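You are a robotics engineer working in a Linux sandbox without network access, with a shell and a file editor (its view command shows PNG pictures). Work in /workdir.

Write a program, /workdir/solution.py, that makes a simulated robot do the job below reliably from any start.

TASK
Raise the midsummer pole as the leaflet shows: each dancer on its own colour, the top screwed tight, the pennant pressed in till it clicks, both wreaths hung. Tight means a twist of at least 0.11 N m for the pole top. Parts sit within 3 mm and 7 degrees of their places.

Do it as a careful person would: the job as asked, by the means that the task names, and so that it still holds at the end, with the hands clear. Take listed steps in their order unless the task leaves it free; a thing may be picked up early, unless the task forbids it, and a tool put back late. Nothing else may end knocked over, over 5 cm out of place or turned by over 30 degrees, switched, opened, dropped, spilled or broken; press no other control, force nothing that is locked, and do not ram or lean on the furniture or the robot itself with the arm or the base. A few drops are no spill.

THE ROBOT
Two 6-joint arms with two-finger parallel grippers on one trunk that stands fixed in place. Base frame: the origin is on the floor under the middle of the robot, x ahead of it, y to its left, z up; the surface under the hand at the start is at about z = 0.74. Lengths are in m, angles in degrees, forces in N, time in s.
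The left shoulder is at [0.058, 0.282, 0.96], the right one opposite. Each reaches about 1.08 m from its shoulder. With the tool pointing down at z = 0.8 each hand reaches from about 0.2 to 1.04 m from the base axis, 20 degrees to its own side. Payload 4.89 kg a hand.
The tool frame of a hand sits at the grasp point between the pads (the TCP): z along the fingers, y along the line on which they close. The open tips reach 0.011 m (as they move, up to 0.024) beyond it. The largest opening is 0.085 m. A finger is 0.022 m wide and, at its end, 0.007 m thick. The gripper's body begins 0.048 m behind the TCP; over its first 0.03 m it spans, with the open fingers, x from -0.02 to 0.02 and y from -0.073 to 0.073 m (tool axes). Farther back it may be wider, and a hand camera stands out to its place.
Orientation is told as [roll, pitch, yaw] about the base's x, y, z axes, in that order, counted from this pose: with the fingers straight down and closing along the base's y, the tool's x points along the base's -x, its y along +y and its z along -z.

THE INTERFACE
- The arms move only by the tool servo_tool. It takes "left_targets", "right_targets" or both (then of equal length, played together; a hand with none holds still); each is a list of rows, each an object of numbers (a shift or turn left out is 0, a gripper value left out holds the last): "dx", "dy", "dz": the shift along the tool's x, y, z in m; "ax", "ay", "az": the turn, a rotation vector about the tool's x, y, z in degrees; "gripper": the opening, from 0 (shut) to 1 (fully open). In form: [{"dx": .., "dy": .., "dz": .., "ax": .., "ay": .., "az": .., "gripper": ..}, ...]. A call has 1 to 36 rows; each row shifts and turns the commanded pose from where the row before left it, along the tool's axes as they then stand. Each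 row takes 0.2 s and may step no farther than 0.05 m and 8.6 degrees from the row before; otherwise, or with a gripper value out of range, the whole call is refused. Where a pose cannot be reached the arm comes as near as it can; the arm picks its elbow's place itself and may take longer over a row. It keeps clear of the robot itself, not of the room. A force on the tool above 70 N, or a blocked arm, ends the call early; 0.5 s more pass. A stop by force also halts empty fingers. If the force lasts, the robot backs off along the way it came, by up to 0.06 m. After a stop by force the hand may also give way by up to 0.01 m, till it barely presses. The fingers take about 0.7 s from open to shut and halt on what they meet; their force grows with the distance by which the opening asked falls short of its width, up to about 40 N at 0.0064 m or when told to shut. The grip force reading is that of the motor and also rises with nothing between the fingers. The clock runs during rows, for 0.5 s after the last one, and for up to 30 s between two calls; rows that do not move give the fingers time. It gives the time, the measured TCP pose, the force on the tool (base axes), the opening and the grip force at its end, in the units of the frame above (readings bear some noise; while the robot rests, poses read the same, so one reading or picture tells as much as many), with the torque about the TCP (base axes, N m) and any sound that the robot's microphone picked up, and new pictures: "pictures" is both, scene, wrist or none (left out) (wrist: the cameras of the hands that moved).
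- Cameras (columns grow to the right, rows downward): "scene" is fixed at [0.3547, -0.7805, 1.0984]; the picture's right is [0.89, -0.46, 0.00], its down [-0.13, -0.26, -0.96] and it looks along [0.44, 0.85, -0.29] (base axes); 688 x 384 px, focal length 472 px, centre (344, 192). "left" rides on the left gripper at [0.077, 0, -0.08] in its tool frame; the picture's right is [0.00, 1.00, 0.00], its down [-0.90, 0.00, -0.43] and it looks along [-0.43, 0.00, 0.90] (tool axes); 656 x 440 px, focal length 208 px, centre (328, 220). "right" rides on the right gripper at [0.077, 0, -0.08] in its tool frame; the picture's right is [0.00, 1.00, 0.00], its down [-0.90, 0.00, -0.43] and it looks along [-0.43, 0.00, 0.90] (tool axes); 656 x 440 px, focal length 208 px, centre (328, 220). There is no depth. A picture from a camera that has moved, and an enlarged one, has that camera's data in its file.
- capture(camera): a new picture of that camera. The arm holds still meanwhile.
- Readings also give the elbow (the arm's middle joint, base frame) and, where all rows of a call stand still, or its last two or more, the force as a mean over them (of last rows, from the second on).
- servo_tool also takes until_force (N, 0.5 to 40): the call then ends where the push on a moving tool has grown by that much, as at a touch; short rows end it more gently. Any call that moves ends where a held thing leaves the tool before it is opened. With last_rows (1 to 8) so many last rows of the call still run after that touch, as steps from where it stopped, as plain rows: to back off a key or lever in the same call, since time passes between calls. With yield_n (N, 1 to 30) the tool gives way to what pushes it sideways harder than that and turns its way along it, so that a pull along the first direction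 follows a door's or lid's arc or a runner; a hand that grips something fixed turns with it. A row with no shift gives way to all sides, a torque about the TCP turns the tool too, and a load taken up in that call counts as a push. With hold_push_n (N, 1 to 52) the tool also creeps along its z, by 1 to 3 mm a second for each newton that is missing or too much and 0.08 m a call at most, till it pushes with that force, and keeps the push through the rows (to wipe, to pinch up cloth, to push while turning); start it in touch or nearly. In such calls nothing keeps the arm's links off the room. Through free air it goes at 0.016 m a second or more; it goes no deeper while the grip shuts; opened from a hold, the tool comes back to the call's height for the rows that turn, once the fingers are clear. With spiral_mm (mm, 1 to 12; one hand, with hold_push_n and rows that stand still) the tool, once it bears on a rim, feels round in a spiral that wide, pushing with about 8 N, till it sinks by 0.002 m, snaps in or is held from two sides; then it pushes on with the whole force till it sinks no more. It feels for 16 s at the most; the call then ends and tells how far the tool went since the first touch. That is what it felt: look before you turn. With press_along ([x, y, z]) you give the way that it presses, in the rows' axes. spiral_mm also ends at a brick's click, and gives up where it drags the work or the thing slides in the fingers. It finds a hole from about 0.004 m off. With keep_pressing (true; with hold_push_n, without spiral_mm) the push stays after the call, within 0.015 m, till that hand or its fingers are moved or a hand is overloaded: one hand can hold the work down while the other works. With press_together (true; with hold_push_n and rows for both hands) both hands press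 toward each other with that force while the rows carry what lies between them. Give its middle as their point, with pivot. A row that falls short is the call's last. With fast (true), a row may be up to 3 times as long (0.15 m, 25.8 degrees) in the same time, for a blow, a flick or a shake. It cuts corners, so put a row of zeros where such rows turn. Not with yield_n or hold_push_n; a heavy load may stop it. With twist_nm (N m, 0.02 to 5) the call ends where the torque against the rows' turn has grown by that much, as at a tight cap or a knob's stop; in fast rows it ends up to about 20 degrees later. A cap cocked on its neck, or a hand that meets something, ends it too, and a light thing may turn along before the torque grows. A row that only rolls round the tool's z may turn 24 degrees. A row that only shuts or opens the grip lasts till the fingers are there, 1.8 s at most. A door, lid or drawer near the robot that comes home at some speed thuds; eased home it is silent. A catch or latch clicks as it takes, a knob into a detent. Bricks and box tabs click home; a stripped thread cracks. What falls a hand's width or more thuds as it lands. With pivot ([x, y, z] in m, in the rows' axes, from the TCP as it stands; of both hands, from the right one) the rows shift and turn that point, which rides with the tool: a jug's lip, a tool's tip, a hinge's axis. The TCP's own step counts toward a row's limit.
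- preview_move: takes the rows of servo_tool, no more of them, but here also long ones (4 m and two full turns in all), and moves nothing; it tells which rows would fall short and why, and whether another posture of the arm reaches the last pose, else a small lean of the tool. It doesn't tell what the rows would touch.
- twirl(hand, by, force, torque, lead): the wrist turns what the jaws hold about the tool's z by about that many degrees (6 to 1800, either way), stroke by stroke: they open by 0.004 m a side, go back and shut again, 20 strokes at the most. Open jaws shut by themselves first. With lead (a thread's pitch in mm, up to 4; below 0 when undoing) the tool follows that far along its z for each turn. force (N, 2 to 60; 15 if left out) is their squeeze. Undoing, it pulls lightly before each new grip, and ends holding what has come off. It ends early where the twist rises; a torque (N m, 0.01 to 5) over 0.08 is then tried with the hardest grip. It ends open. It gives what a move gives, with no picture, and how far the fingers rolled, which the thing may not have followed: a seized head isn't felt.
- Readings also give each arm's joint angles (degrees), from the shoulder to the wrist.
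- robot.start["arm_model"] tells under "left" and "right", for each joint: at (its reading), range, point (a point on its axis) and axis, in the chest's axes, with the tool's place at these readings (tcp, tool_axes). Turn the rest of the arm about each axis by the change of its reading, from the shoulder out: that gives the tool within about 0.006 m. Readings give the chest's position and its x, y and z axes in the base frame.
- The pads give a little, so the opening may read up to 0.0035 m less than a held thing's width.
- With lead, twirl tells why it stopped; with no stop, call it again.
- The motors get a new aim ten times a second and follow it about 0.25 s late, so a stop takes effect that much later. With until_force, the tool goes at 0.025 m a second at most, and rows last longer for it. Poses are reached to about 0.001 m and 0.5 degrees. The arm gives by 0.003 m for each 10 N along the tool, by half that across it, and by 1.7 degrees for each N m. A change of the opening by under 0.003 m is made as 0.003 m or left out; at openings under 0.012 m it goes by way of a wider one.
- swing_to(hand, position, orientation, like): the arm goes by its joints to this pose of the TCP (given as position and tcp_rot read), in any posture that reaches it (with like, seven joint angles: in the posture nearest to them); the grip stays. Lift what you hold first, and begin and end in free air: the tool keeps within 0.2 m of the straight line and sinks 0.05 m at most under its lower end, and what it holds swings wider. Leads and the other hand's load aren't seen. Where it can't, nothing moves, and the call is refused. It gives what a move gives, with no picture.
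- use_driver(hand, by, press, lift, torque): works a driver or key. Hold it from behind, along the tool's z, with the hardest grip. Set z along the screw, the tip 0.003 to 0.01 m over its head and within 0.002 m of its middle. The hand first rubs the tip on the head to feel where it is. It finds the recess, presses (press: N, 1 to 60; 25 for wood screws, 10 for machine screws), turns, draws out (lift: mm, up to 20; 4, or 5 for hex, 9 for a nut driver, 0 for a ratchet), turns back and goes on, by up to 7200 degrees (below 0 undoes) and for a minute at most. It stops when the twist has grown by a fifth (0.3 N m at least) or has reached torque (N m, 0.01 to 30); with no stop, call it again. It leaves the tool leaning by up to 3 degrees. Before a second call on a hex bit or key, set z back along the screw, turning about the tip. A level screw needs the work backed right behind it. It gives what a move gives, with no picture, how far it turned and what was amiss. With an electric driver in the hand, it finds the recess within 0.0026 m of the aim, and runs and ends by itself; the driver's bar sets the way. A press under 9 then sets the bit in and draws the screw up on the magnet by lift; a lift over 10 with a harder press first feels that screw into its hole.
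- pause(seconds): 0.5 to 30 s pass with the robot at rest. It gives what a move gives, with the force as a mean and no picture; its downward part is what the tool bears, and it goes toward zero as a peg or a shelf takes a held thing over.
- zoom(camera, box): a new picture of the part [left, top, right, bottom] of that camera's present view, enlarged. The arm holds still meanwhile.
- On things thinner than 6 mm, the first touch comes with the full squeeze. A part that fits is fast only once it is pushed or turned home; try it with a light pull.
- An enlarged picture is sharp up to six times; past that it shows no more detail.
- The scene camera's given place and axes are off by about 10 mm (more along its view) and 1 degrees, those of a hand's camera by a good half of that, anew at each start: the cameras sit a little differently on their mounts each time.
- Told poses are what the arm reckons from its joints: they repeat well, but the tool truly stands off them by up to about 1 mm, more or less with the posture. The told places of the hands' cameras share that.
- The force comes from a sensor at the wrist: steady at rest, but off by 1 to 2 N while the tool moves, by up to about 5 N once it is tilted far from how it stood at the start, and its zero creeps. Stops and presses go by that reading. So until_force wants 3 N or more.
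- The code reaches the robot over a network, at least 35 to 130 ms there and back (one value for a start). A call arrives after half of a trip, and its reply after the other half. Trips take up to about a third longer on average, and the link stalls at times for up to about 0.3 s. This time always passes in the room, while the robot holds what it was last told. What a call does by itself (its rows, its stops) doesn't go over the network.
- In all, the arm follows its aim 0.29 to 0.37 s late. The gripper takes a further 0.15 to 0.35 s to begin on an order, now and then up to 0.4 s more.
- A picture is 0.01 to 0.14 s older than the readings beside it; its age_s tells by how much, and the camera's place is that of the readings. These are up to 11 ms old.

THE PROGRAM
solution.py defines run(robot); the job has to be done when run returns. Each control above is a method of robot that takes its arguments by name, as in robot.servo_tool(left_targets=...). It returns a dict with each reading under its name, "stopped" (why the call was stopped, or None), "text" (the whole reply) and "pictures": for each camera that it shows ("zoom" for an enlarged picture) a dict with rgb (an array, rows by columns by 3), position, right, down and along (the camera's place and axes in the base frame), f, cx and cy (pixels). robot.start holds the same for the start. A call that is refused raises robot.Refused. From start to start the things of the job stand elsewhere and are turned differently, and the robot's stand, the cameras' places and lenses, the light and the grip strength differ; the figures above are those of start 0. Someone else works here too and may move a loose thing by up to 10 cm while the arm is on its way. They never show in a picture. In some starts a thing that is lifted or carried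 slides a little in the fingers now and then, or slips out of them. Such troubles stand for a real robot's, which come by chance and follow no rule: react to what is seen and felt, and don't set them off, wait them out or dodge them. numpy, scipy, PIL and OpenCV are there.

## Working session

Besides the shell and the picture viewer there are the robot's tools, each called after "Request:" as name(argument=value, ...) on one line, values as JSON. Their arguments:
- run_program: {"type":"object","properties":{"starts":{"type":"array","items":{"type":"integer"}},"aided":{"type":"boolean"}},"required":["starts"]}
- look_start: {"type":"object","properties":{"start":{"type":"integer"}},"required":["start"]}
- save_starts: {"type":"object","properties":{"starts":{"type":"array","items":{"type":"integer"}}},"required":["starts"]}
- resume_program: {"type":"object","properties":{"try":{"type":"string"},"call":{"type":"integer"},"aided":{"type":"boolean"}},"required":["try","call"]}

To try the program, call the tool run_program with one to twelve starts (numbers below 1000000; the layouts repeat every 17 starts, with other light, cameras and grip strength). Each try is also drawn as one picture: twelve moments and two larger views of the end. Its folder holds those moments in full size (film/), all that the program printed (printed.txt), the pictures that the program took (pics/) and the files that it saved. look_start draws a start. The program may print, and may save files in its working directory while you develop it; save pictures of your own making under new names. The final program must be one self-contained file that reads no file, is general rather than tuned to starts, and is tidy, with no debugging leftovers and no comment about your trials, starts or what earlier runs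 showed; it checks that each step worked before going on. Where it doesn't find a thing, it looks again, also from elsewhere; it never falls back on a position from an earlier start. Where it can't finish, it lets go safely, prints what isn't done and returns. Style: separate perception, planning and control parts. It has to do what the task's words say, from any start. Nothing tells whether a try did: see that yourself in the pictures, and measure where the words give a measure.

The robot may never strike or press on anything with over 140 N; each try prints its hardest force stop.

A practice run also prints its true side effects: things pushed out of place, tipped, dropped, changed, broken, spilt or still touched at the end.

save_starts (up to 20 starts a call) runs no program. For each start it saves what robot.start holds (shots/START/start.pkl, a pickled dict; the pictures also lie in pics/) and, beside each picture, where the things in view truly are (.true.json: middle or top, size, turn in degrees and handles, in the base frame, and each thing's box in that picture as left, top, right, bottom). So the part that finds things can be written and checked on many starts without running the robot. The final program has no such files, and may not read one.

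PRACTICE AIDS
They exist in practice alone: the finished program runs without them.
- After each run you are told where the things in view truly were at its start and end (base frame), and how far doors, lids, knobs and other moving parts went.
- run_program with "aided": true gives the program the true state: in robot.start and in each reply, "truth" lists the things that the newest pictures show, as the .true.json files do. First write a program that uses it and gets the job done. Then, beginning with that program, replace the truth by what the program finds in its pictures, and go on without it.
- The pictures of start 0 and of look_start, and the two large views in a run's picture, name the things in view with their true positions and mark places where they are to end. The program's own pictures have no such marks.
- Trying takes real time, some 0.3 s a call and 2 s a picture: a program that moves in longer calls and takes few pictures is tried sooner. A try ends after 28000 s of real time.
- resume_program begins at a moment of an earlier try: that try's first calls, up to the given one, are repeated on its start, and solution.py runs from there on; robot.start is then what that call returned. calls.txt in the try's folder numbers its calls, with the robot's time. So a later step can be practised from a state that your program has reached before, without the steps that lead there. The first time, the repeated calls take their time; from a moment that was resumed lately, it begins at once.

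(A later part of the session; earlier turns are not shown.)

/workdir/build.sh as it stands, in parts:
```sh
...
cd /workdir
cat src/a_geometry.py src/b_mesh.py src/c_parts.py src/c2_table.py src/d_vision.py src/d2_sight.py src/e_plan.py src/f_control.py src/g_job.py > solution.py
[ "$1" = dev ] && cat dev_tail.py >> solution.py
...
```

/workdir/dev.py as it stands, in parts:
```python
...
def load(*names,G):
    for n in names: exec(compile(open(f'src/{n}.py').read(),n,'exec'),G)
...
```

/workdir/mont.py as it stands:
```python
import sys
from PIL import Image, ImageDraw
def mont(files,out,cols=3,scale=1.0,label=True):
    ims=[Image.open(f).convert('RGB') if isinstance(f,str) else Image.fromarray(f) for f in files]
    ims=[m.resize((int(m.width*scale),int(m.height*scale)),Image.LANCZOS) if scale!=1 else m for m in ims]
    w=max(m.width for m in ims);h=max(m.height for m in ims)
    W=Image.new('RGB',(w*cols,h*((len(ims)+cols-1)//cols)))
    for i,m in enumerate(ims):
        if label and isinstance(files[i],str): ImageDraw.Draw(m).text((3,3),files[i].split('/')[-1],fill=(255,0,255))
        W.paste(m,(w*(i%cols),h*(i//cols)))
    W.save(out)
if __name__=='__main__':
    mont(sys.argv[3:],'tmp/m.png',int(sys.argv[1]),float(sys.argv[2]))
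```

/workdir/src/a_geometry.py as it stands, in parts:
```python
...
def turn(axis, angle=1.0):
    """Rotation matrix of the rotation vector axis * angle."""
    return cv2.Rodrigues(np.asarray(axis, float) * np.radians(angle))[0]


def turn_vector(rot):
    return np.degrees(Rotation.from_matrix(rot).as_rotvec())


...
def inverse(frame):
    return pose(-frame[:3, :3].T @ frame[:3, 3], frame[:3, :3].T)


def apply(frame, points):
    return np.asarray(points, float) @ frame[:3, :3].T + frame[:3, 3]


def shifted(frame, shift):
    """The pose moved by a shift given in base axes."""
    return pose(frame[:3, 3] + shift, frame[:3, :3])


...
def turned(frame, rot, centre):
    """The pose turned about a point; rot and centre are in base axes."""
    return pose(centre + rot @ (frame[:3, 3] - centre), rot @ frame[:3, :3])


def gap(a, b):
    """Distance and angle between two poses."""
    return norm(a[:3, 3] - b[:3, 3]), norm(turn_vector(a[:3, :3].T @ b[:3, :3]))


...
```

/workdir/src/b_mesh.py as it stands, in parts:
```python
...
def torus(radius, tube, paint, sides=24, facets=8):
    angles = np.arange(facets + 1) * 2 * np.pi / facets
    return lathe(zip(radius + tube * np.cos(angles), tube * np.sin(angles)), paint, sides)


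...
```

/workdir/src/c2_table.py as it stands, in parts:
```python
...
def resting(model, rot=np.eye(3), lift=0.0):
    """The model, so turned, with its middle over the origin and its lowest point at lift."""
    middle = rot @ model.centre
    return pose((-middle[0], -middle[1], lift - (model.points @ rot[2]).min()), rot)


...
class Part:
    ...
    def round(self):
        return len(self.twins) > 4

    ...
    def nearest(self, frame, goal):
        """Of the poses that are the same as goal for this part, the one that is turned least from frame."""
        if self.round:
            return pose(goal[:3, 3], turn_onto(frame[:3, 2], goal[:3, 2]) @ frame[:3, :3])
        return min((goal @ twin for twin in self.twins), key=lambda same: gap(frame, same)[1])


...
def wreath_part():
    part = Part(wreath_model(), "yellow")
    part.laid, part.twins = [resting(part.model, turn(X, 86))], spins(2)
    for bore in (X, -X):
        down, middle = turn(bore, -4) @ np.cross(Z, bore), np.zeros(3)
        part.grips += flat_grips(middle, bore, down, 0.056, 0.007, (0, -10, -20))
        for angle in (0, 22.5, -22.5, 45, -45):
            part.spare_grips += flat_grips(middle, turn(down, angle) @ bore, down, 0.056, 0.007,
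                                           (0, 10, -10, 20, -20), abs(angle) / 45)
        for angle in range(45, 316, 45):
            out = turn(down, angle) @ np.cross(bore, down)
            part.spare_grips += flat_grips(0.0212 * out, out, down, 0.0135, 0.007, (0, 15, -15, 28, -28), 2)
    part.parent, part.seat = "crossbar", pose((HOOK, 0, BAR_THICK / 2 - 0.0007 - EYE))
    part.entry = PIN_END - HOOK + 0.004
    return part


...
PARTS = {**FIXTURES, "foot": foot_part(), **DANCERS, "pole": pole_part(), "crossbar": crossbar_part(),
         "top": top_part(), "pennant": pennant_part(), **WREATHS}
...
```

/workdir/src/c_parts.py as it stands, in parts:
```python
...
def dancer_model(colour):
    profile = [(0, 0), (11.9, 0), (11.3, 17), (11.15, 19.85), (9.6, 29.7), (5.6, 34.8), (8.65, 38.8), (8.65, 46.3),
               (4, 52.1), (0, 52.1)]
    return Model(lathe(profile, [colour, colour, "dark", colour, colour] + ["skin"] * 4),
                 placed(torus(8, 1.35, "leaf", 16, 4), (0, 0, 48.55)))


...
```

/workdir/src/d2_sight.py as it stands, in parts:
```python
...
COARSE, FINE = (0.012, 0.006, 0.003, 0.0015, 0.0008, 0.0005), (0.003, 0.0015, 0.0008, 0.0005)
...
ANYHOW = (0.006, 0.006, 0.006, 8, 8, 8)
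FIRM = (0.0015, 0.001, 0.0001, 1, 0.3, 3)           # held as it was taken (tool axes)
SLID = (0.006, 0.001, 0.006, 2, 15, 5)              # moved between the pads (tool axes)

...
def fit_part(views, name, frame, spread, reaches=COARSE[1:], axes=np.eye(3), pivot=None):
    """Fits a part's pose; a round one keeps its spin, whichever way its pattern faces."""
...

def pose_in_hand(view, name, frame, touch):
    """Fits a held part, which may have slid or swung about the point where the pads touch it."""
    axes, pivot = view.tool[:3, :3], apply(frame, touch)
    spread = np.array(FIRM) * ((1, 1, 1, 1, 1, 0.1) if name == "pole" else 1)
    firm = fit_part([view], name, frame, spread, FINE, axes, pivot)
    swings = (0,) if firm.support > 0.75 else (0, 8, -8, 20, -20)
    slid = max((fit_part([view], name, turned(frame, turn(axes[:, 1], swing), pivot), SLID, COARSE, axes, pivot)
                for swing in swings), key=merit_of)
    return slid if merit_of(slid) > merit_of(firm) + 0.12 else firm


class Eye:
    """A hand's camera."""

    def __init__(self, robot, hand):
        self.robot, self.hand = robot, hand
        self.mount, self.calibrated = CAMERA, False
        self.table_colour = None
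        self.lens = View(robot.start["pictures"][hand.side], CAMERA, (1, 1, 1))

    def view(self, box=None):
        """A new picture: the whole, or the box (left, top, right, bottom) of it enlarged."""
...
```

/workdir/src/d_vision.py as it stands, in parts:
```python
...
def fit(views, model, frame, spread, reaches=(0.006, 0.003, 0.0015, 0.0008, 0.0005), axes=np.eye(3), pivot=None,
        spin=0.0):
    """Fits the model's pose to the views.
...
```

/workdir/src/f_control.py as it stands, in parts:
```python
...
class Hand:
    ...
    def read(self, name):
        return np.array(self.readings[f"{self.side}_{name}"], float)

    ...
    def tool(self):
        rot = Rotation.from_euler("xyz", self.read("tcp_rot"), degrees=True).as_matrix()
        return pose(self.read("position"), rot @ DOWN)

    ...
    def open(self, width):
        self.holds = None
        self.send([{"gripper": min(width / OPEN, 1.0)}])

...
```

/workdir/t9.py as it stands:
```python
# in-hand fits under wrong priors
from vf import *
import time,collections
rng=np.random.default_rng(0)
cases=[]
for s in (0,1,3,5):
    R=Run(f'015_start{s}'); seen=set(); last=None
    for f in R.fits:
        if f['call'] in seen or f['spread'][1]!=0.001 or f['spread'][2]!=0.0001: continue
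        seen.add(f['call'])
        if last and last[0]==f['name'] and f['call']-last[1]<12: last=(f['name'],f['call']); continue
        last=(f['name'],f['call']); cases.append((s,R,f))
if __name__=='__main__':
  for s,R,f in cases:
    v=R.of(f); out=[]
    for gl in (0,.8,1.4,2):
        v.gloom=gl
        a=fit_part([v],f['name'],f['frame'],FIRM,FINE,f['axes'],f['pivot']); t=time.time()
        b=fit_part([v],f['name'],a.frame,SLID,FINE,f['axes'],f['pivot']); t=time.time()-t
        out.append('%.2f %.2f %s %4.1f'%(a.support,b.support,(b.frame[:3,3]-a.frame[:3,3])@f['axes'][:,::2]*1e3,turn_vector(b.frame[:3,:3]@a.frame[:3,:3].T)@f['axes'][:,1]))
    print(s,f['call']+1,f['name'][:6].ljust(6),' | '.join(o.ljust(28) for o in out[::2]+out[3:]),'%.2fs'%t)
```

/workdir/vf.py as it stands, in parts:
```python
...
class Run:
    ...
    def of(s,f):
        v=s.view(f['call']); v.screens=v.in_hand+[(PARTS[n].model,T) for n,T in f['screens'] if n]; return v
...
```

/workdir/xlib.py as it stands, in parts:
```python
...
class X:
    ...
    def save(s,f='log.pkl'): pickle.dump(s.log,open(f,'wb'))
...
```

```bash
cd /workdir && export OMP_NUM_THREADS=1 OPENBLAS_NUM_THREADS=1 && python - <<'E'
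p='src/c_parts.py'; s=open(p).read()
s=s.replace('''    profile = [(0, 0), (11.9, 0), (11.3, 17), (11.15, 19.85), (9.6, 29.7), (5.6, 34.8), (8.65, 38.8), (8.65, 46.3),
               (4, 52.1), (0, 52.1)]''','''    profile = [(0, 0), (11.4, 0), (11.38, 17.2), (11.15, 20), (9.7, 29.9), (5.6, 34.8), (8.4, 38.3), (8.88, 46),
               (4, 52.1), (0, 52.1)]''').replace('torus(8, 1.35, "leaf", 16, 4), (0, 0, 48.55)','torus(7.9, 1.32, "leaf", 16, 6), (0, 0, 48.6)')
open(p,'w').write(s)
p='src/c2_table.py'; s=open(p).read()
s=s.replace('[resting(part.model, turn(X, 86))]','[resting(part.model, turn(X, 86), -0.0015)]').replace('0.056, 0.007','0.056, 0.006').replace('0.0135, 0.007','0.0135, 0.006')
open(p,'w').write(s)
p='src/d2_sight.py'; s=open(p).read()
a=s.index('def pose_in_hand'); b=s.index('class Eye')
s=s[:a]+'''def pose_in_hand(view, name, frame, touch):
    """Fits a held part, which may have slid or swung about the point where the pads touch it."""
    axes, pivot = view.tool[:3, :3], apply(frame, touch)
    view.gloom, view.screens = 2.0, view.in_hand[:1]
    firm = fit_part([view], name, frame, FIRM[:5] + (0.1 if name == "pole" else FIRM[5],), FINE, axes, pivot)
    if firm.support > 0.85:
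        return firm
    slides = [(0, 0), *itertools.product((0, -0.007, 0.007), (-0.004, 0.004, 0.011, 0.018)), (0.014, 0), (-0.014, 0)]
    swings = (0, 5, -5, 12, -12) if name == "pole" else (0, 14, -14)
    rough = [fit([view], PARTS[name].model, shifted(turned(firm.frame, turn(axes[:, 1], swing), pivot), axes @ (x, 0, z)),
                 SLID, (0.005, 0.003, 0.0015), axes, pivot) for (x, z), swing in itertools.product(slides, swings)]
    rough = sorted(rough, key=lambda found: -found.length)[:5]
    slid = max((fit_part([view], name, found.frame, SLID, FINE, axes, pivot) for found in rough),
               key=lambda found: found.support)
    return slid if slid.support > firm.support + 0.08 else firm


'''+s[b:]
s=s.replace('FIRM = (0.0015, 0.001, 0.0001, 1, 0.3, 3) ','FIRM = (0.0015, 0.001, 0.0003, 1, 0.3, 3) ').replace('SLID = (0.006, 0.001, 0.006, 2, 15, 5)  ','SLID = (0.006, 0.001, 0.006, 1, 12, 1)  ')
s=s.replace('-found.length','-found.support')
open(p,'w').write(s)
E
cat > t11.py <<'E'
from t9 import *
N=int(sys.argv[1]); sel=sys.argv[2:] 
for s,R,f in cases:
    if sel and not any(q in f['name'] for q in sel): continue
    if 'dancer' in f['name'] and not sel and (s+len(f['name']))%3: continue
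    v=R.of(f); name=f['name']; touch=apply(inverse(f['frame']),f['pivot']); ax=f['axes']; t=time.time()
    a=pose_in_hand(v,name,f['frame'],touch); t=time.time()-t
    print(s,f['call']+1,name[:6].ljust(6),'%.2f'%a.support,(a.frame[:3,3]-f['frame'][:3,3])@ax*1e3,'%.1f'%(turn_vector(a.frame[:3,:3]@f['frame'][:3,:3].T)@ax[:,1]),'%.1fs |'%t,end=' ')
    for k in range(N):
        x,z,sw=rng.uniform(-.008,.008),rng.uniform(-.002,.016),rng.uniform(-14,14)*(k%2)
        prior=shifted(turned(a.frame,turn(ax[:,1],-sw),f['pivot']),-ax@(x,0,z))
        b=pose_in_hand(v,name,prior,touch); e=gap(PARTS[name].nearest(a.frame,b.frame),a.frame)
        print('%.1f/%.1f(%.2f)'%(e[0]*1e3,e[1],b.support),end=' ')
    print(flush=True)
E
python t11.py 4
```

```text
0 93 white  0.86 [-0.28  0.55 -0.24] 0.2 0.0s | 1.4/0.3(0.89) 1.4/0.4(0.89) 1.4/0.3(0.90) 1.4/0.3(0.90) 
0 182 left w 0.97 [ 0.01 -0.27  0.03] -0.1 0.0s | 0.3/0.5(0.98) 0.3/0.5(0.98) 0.3/0.5(0.98) 0.3/0.5(0.98) 
0 200 pole   0.84 [ 0.75  0.07 11.83] 0.2 4.0s | 0.0/0.1(0.84) 0.1/0.1(0.86) 0.1/0.1(0.84) 0.0/0.1(0.84) 
1 54 crossb 0.95 [ 0.49  0.03 -0.01] 0.0 0.0s | 0.0/0.1(0.96) 0.0/0.0(0.96) 0.0/0.0(0.96) 0.0/0.1(0.96) 
1 84 blue d 0.90 [-0.07  0.54  0.16] -0.1 0.1s | 0.2/0.1(0.91) 0.2/0.1(0.91) 0.6/0.2(0.87) 0.2/0.1(0.91) 
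1 226 top    0.93 [ 0.56  0.11 -0.12] -0.0 0.2s | 0.5/0.4(0.93) 0.5/0.4(0.93) 0.5/0.5(0.94) 0.5/0.4(0.93) 
1 245 right  1.00 [-0.86 -0.21  2.05] 1.0 3.1s | 0.0/0.1(0.99) 0.0/0.0(1.00) 0.0/0.1(1.00) 0.0/0.1(0.99) 
1 263 pole   0.83 [-0.13 -0.67 -0.  ] 0.0 4.3s | 0.8/0.4(0.85) 0.2/0.1(0.82) 0.2/0.1(0.84) 0.1/0.1(0.83) 
1 284 crossb 0.95 [-0.41 -0.35  0.02] -0.1 0.1s | 0.2/0.2(0.96) 0.2/0.2(0.96) 0.2/0.2(0.96) 0.2/0.2(0.96) 
1 306 top    0.84 [ 0.05 -0.23 -0.51] -0.4 3.5s | 0.1/0.1(0.84) 0.1/0.0(0.89) 0.2/0.2(0.90) 0.3/0.3(0.87) 
3 58 crossb 0.97 [ 0.01  0.38 -0.2 ] -0.1 0.1s | 0.4/0.2(0.97) 0.4/0.2(0.97) 0.4/0.2(0.96) 0.4/0.2(0.97) 
3 89 white  0.88 [-0.1   0.41 -0.28] 0.1 0.1s | 0.7/0.4(0.92) 0.7/0.4(0.92) 0.7/0.4(0.92) 0.7/0.4(0.92) 
3 205 pole   0.86 [ 1.07  0.75 -2.43] -0.0 4.4s | 2.8/0.7(0.85) 1.2/0.4(0.81) 1.1/0.3(0.82) 0.3/0.1(0.85) 
5 91 purple 0.92 [ 0.17  0.23 -0.14] 0.0 0.1s | 0.5/0.3(0.91) 0.6/0.4(0.90) 0.5/0.3(0.91) 0.6/0.4(0.90) 
5 132 red da 0.99 [ 0.27 -0.24  0.05] -0.1 0.1s | 0.1/0.3(0.98) 0.2/0.3(0.98) 0.2/0.3(0.98) 0.1/0.3(0.98) 
5 155 yellow 0.83 [-0.35  0.02  0.06] -0.1 2.6s | 0.5/1.1(0.88) 0.5/1.1(0.88) 0.5/1.1(0.87) 0.5/1.1(0.87) 
5 188 left w 0.92 [ 0.55 -0.22  0.39] -0.1 0.1s | 0.6/0.3(0.95) 1.3/0.7(0.97) 1.3/0.7(0.97) 1.3/0.7(0.97) 
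5 204 right  1.00 [-0.38  0.03  1.62] 0.2 2.0s | 0.0/0.0(1.00) 0.0/0.1(1.00) 0.0/0.1(1.00) 0.0/0.0(1.00) 
5 222 pole   0.84 [0.09 0.4  0.02] 0.0 4.2s | 0.5/0.3(0.84) 0.5/0.3(0.86) 0.7/0.3(0.87) 0.6/0.4(0.85) 
```

```bash
cd /workdir && export OMP_NUM_THREADS=1 OPENBLAS_NUM_THREADS=1 && cp -r src src_015 && awk '/tighten/{p=1} p&&n++<24' runs/015_start1/trace.txt | cut -c1-190; python - <<'E'
import pickle
d=pickle.load(open('/workdir/runs/015_start1/log.pkl','rb'))
for s in('left','right'): print([j['range'] for j in d['log'][0][2]['arm_model'][s]['joints']] if 'joints' in d['log'][0][2]['arm_model'][s] else d['log'][0][2]['arm_model'][s])
print(d['log'][-1][2]['text'][:900])
print(set(str(e[2]['stopped']) for e in d['log'][1:]))
E
```

```text
 316  687.7 tighten
 316  687.7   grasp right pole carry(0.5 right w20 c0.0 tilt70 sp16 goal[720 19 744])
 317  695.3     travel right [666.5 -14.7 881.7] ->  lean 70 roll -4
 319  697.0     ~ level foot sup 0.57 sc 0.97 at [719.2 18.0 739.7] d [-0.0 0.2 0.0] [0.0 0.0 -0.2]
 320  697.0     ~ seat pole sup 0.31 sc 0.54 at [719.3 19.1 744.2] d [-0.7 0.1 0.0] [-0.2 -0.2 -0.4]
 322  703.3     feel [44.1 26.7 -18.4]  -> 0 at[709.2 12.9 863.3] F[-1.3 4.3 1.0] M[-0.22 -0.01 -0.63] w36.7
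 323  704.9     shut ->  at[709.2 12.8 863.4] F[-1.5 4.4 1.5] M[-0.25 0.00 -0.65] w20.9
 325  711.9   travel left [720.1 18.8 1019.9] ->  lean 0 roll 160
 327  713.9   ~ seat top sup 0.78 sc 0.88 at [719.0 20.4 927.4] d [-1.0 1.5 0.0] [0.0 -0.1 -0.0]
 328  716.6   trim [718.6 20.4 1020.0] ->  err[0.0 -0.0 -0.2] 0.3
 329  720.5   feel [0.4 -0.0 -64.0]  -> 0 at[718.7 20.2 956.1] F[1.4 -0.8 -0.1] M[0.11 0.21 0.04] w34.4
 330  721.9   shut ->  at[718.8 20.2 956.2] F[1.3 -0.5 -0.1] M[0.11 0.16 0.03] w23.9
 331  722.9   roll_by -0.1  -> 0 roll 160 at[718.8 20.2 956.1] F[1.3 -0.8 2.2] M[0.14 0.18 0.03] w23.9
 333  725.5     !! ['left hand out of reach, approached as far as the arm can: row 1 (row 1: joint 6 at its end (1 is at the should']
 333  725.5   roll_by -320.1  -> 0 roll 175 at[718.2 21.2 954.8] F[0.5 -1.0 -0.6] M[0.14 0.06 0.03] w34.0
 335  728.7 Traceback (most recent call last):
  File "solution.py", line 2053, in run
    try: _run(_Rec(robot))
         ~~~~^^^^^^^^^^^^^
  File "solution.py", line 1978, in run
    Job(robot).carry_out()
    ~~~~~~~~~~~~~~~~~~~~^^
  File "solution.py", line 1973, in carry_out
    self.advance()
{'at': [-14.81, -1.02, 0.0, 106.88, 105.76, 89.97, -14.67], 'range': [[-170.0, 170.0], [-95.0, 112.0], [0.0, 0.0], [2.0, 164.0], [-66.0, 273.0], [-170.0, 170.0], [-175.0, 175.0]], 'point': [[0.06, 0.42, 0.0], [0.0953, 0.2866, 0.0], [0.0953, 0.2866, 0.0], [0.0545, 0.4113, 0.4249], [0.4191, 0.5077, 0.3178], [0.4515, 0.3849, 0.3178], [0.548, 0.4104, 0.2176]], 'axis': [[0.0, 0.0, -1.0], [-0.2556, 0.9668, 0.0], [0.0, 0.0, 0.0], [-0.2556, 0.9668, 0.0], [0.2556, -0.9668, 0.0], [0.9668, 0.2556, -0.0018], [0.0016, 0.0009, 1.0]], 'slides': [False, False, False, False, False, False, False], 'tcp': [0.5478, 0.4103, 0.0756], 'tool_axes': [[-1.0, -0.0025, 0.0016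], [-0.0025, 1.0, -0.0009], [-0.0016, -0.0009, -1.0]]}
{'at': [20.64, 13.33, 0.0, 91.37, 104.77, 89.98, 20.63], 'range': [[-170.0, 170.0], [-95.0, 112.0], [0.0, 0.0], [2.0, 164.0], [-66.0, 273.0], [-170.0, 170.0], [-175.0, 175.0]], 'point': [[0.06, -0.42, 0.0], [0.0114, -0.2909, 0.0], [0.0114, -0.2909, 0.0], [0.1492, -0.3789, 0.4136], [0.5041, -0.2453, 0.3141], [0.4593, -0.1264, 0.3141], [0.553, -0.0911, 0.2142]], 'axis': [[0.0, 0.0, 1.0], [-0.3525, 0.9358, 0.0], [0.0, 0.0, 0.0], [-0.3525, 0.9358, 0.0], [0.3525, -0.9358, 0.0], [-0.9358, -0.3525, -0.0012], [0.001, 0.0007, -1.0]], 'slides': [False, False, False, False, False, False, False], 'tcp': [0.5531, -0.091, 0.0721], 'tool_axes': [[-1.0, -0.0001, -0.001], [-0.0001, 1.0, 0.0007], [0.001, 0.0007, -1.0]]}
time: 728.7
left_position: [0.7197, 0.0215, 0.9558]
left_tcp_rot: [-0.1, 0.2, 154.1]
left_wrist_force: [1.1, -0.6, -0.9]
left_moment: [0.08, 0.16, 0.02]
left_opening: 0.034
left_gripper_force: 0.1
left_joint angles: [21.2, 40.5, 0.0, 62.2, 102.8, 90.1, 175.3]
left_elbow: [0.3149, 0.3138, 1.2829]
right_position: [0.7092, 0.0128, 0.8634]
right_tcp_rot: [-0.4, -70.1, 31.6]
right_wrist_force: [-1.6, 4.0, 1.2]
right_moment: [-0.26, -0.04, -0.66]
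right_opening: 0.0209
right_gripper_force: 36.7
right_joint angles: [20.7, 53.9, 0.0, 102.2, 225.9, 80.2, -3.7]
right_elbow: [0.3789, -0.292, 1.2109]
left joints allow a turn about the tool's z of: [350.0, 0.0]
chest position: [-0.0, -0.0001, 0.9601]
chest axes: [[1.0, 0.0, 0.0], [0.0, 1.0, 0.0], [0.0, 0.0, 1.0]]
{"stopped in row 13 (right hand): the force on the tool changed by as much as was asked; the commanded pose now lies on the row's line, as far along as the tool got", "stopped in row 7 (right hand): the force on the tool changed by as much as was asked; the commanded pose now lies on the row's line, as far along as the tool got", 'None', "stopped in row 16 (right hand): the force on the tool changed by as much as was asked; the commanded pose now lies on the row's line, as far along as the tool got", "stopped in row 9 (left hand): the force on the tool changed by as much as was asked; the commanded pose now lies on the row's line, as far along as the tool got", "stopped in row 8 (right hand): the force on the tool changed by as much as was asked; the commanded pose now lies on the row's line, as far along as the tool got", "stopped in row 6 (left hand): the force on the tool changed by as much as was asked; the commanded pose now lies on the row's line, as far along as the tool got", "stopped in row 8 (left hand): the force on the tool changed by as much as was asked; the commanded pose now lies on the row's line, as far along as the tool got", "stopped in row 5 (left hand): the force on the tool changed by as much as was asked; the commanded pose now lies on the row's line, as far along as the tool got"}
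```

```bash
cd /workdir && grep -A9 "grasp .* top" runs/015_start1/trace.txt | grep -E "grasp|shut" | cut -c1-150; python - <<'E'
import pickle,glob
for r in ('009_start0','010_start0'):
    for f in glob.glob(f'/workdir/runs/{r}/log.pkl'):
        d=pickle.load(open(f,'rb')); L=d['log'] if isinstance(d,dict) and 'log' in d else d
        ws=[]
        for e in (L if isinstance(L,list) else L.values()):
            o=e[-1] if isinstance(e,tuple) else e
            if isinstance(o,dict) and 'right_opening' in o:
                w=(round(o['left_opening']*1e3,1),round(o['right_opening']*1e3,1))
                if not ws or ws[-1]!=w: ws.append(w)
        print(r,ws[:40])
E
export OMP_NUM_THREADS=1; python vf.py 015_start1 315 320 327 319
```

```text
 214  465.7   grasp right top carry(3.6 right w26 c2.0 tilt48 sp16 goal[710 -180 741])
 223  491.0     shut ->  at[912.8 -21.7 768.4] F[-0.3 3.6 2.8] M[-0.14 0.23 -0.32] w25.9
 295  647.3   grasp right top carry(0.8 right w26 c0.0 tilt0 sp16 goal[719 19 927])
 302  663.2     shut ->  at[711.4 -180.2 768.4] F[1.6 -0.5 0.4] M[0.07 0.24 0.00] w25.9
009_start0 []Traceback (most recent call last):
  File "/workdir/vf.py", line 37, in <module>
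    if not fs: ims.append(R.view(int(c)-1).raw); continue
                          ~~~~~~^^^^^^^^^^
  File "/workdir/vf.py", line 18, in view
    name,k,out=s.log[call]; side=k['camera']; pic=dict(list(out['pictures'].values())[0]); pic['rgb']=np.array(Image.open(s.files[call]).convert('RGB'))
                                 ~^^^^^^^^^^
KeyError: 'camera'
```

View /workdir/tmp/m.png

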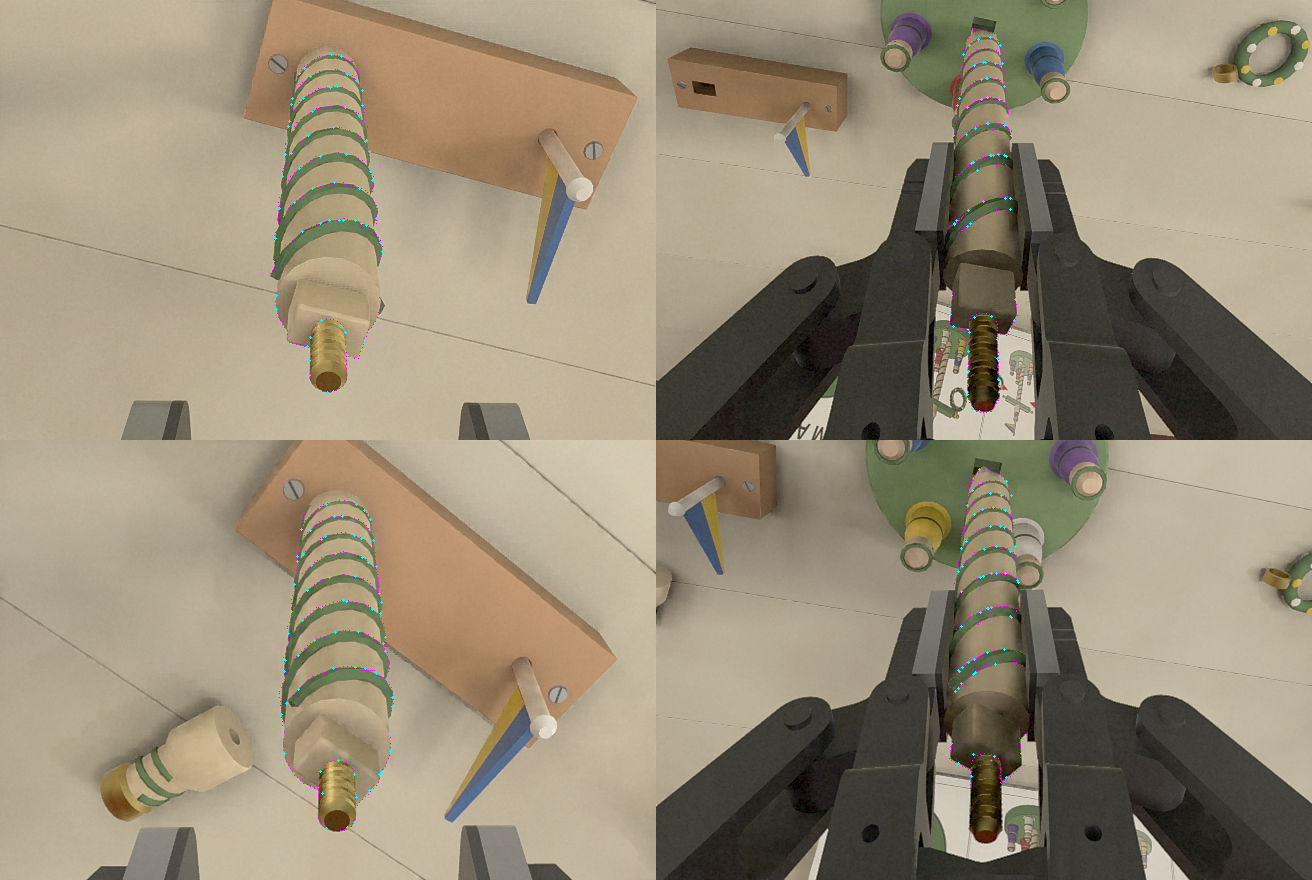

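```bash
cd /workdir && export OMP_NUM_THREADS=1; python vf.py 015_start1 316 320 327 319
```

```text
(no output)
```

View /workdir/tmp/m.png

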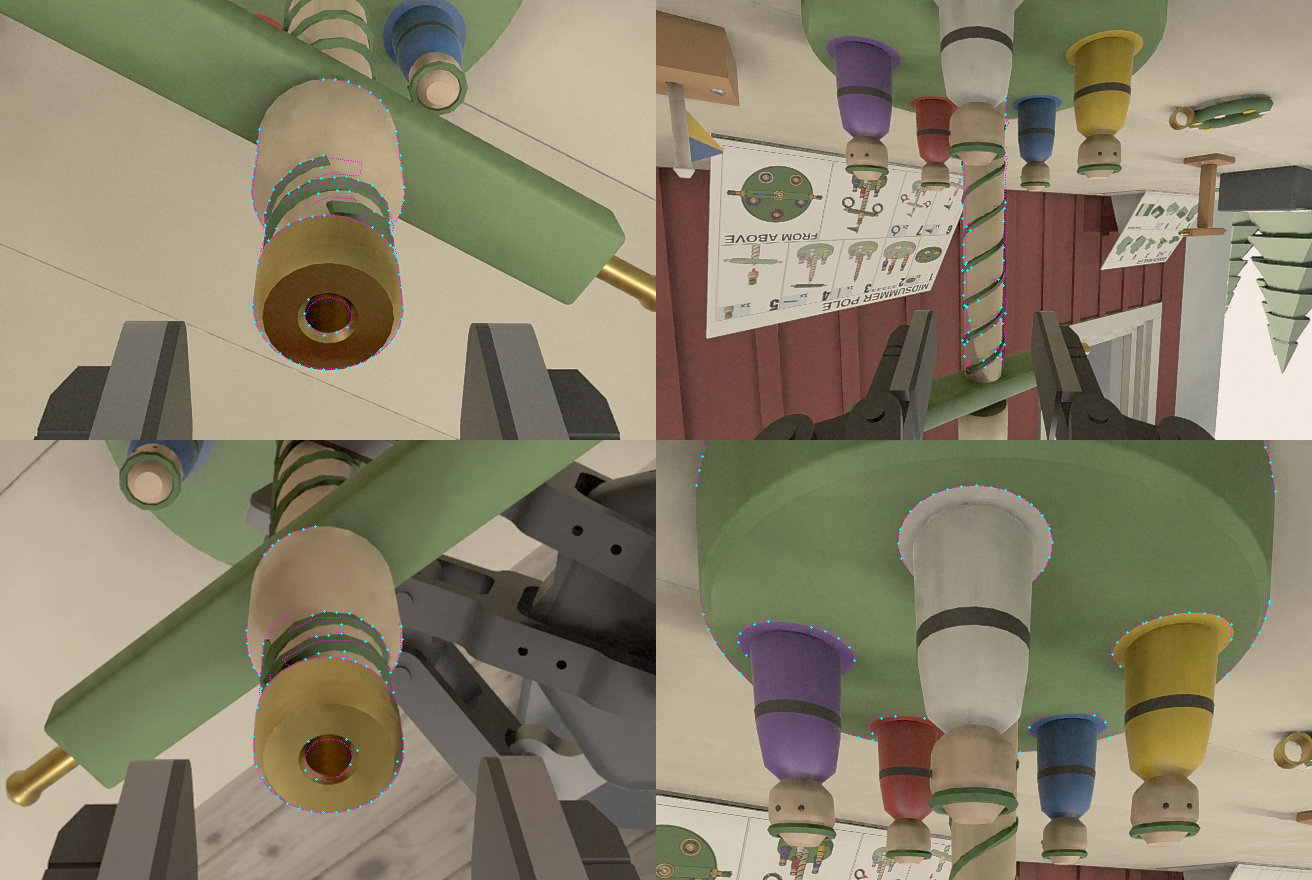

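```bash
cd /workdir && ls runs | head -12; for d in runs/00[1-3]*; do ls $d/pics | tr '\n' ' ' | cut -c1-400; echo; done
```

```text
002_start0
003_start0
004_start0
005_start0
006_start0
007_start0
008_start0
009_start0
010_start0
011_start0
012_start0
012_start1
000_left.json 000_left.png 000_right.json 000_right.png 000_scene.json 000_scene.png 001_zoom.json 001_zoom.png 002_zoom.json 002_zoom.png 003_zoom.json 003_zoom.png 004_zoom.json 004_zoom.png 005_zoom.json 005_zoom.png 006_zoom.json 006_zoom.png 007_zoom.json 007_zoom.png 008_zoom.json 008_zoom.png 009_zoom.json 009_zoom.png 

000_left.json 000_left.png 000_right.json 000_right.png 000_scene.json 000_scene.png 005_right.json 005_right.png 006_zoom.json 006_zoom.png 007_zoom.json 007_zoom.png 009_right.json 009_right.png 010_zoom.json 010_zoom.png 013_right.json 013_right.png 014_zoom.json 014_zoom.png 016_right.json 016_right.png 017_zoom.json 017_zoom.png 018_zoom.json 018_zoom.png 020_right.json 020_right.png 021_zoom
```

```bash
cd /workdir && python mont.py 3 0.5 runs/002_start0/pics/00[1-9]_zoom.png
```

```text
(no output)
```

View /workdir/tmp/m.png

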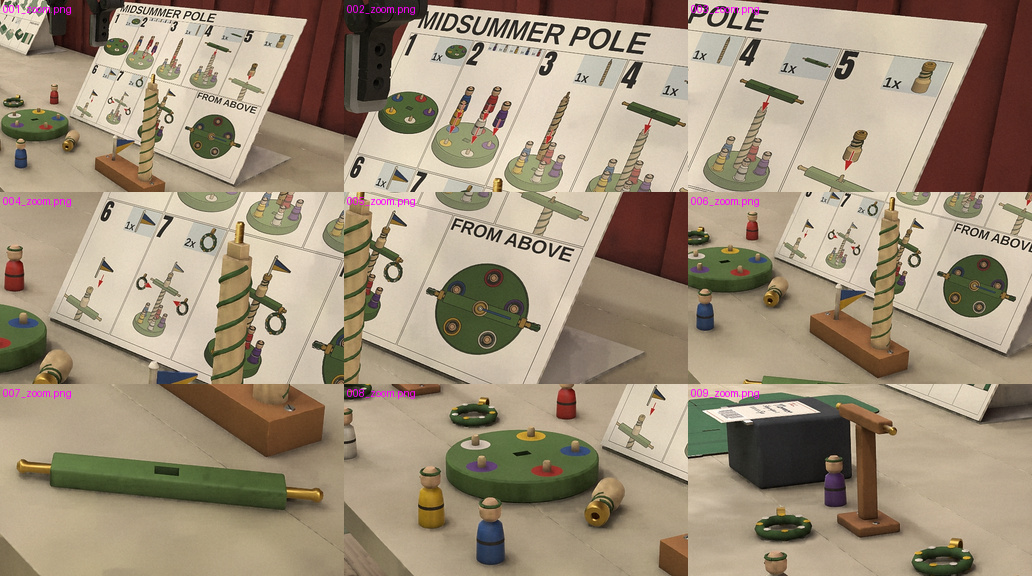

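```bash
cd /workdir && ls runs/004_start0/pics/*.png | wc -l; python mont.py 6 0.33 $(ls runs/004_start0/pics/*.png | sed -n 4,45p)
```

```text
47
```

View /workdir/tmp/m.png

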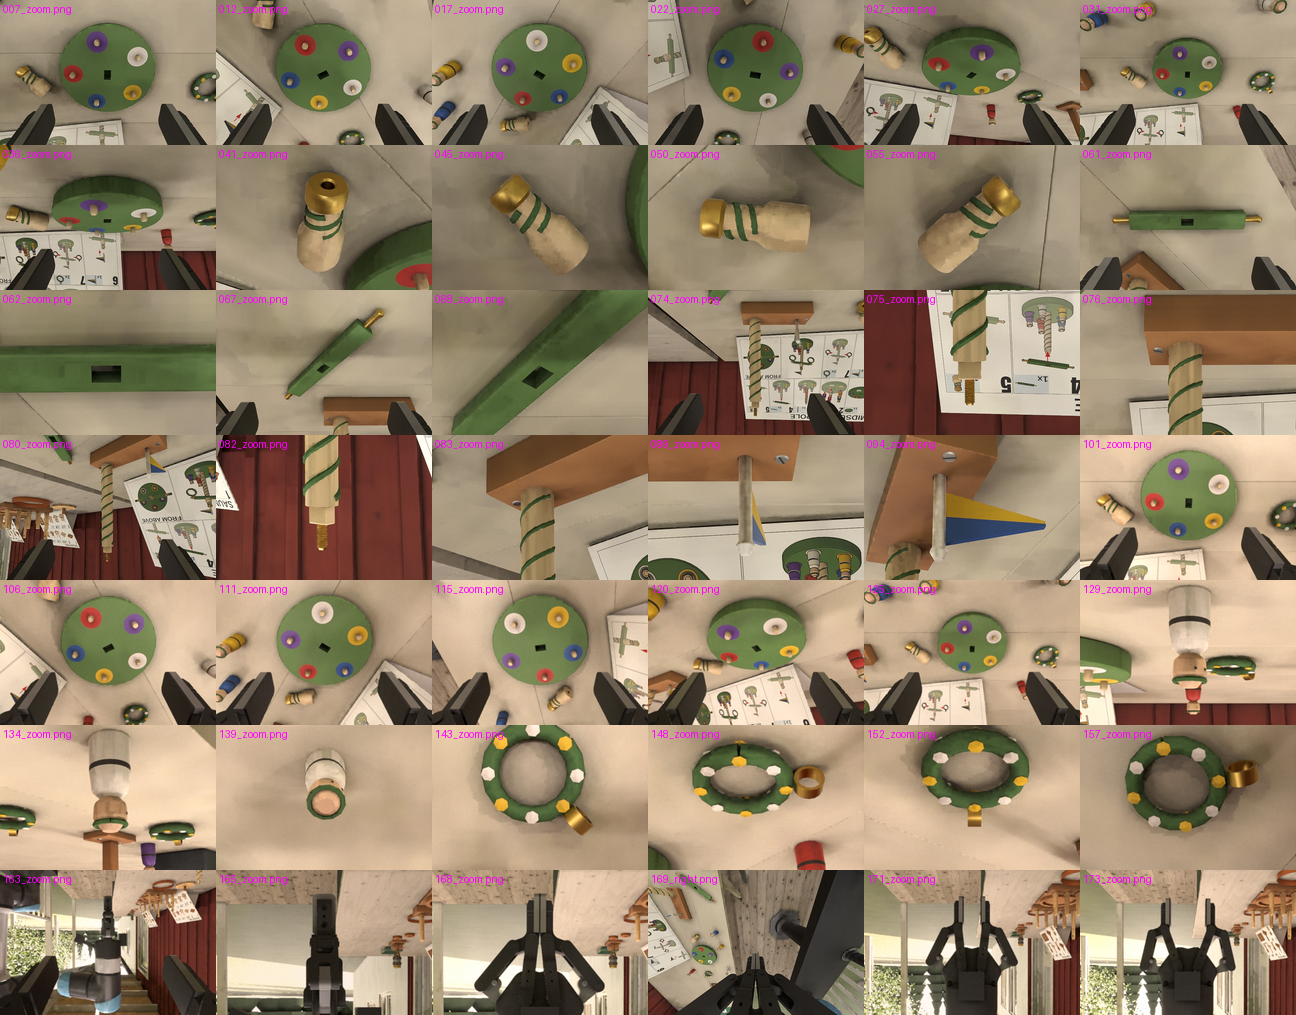

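```bash
cd /workdir && python mont.py 6 0.3 $(ls runs/005_start0/pics/*zoom.png | head -18) && ls runs/005_start0/pics/*zoom.png | wc -l; ls tmp/*.png | tr '\n' ' '
```

```text
2
tmp/m.png tmp/m2.png 
```

View /workdir/tmp/m.png

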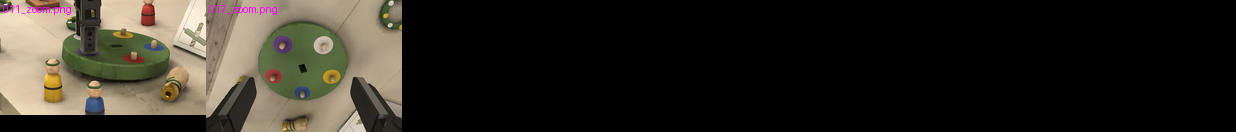

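```bash
cd /workdir && python - <<'E'
from PIL import Image
import glob
a=Image.open('runs/002_start0/pics/002_zoom.png').crop((140,130,360,370)).resize((660,720),Image.LANCZOS)
b=Image.open('runs/004_start0/pics/094_zoom.png')
c=Image.open('runs/004_start0/pics/089_zoom.png').crop((380,280,656,440)).resize((552,320),Image.LANCZOS)
d=Image.open('runs/004_start0/pics/075_zoom.png').crop((330,0,600,220)).resize((491,400),Image.LANCZOS)
W=Image.new('RGB',(1212,720)); W.paste(a,(0,0)); W.paste(c.rotate(180),(660,0)); W.paste(d.rotate(180),(660,320)); W.save('tmp/m.png')
E
```

```text
(no output)
```

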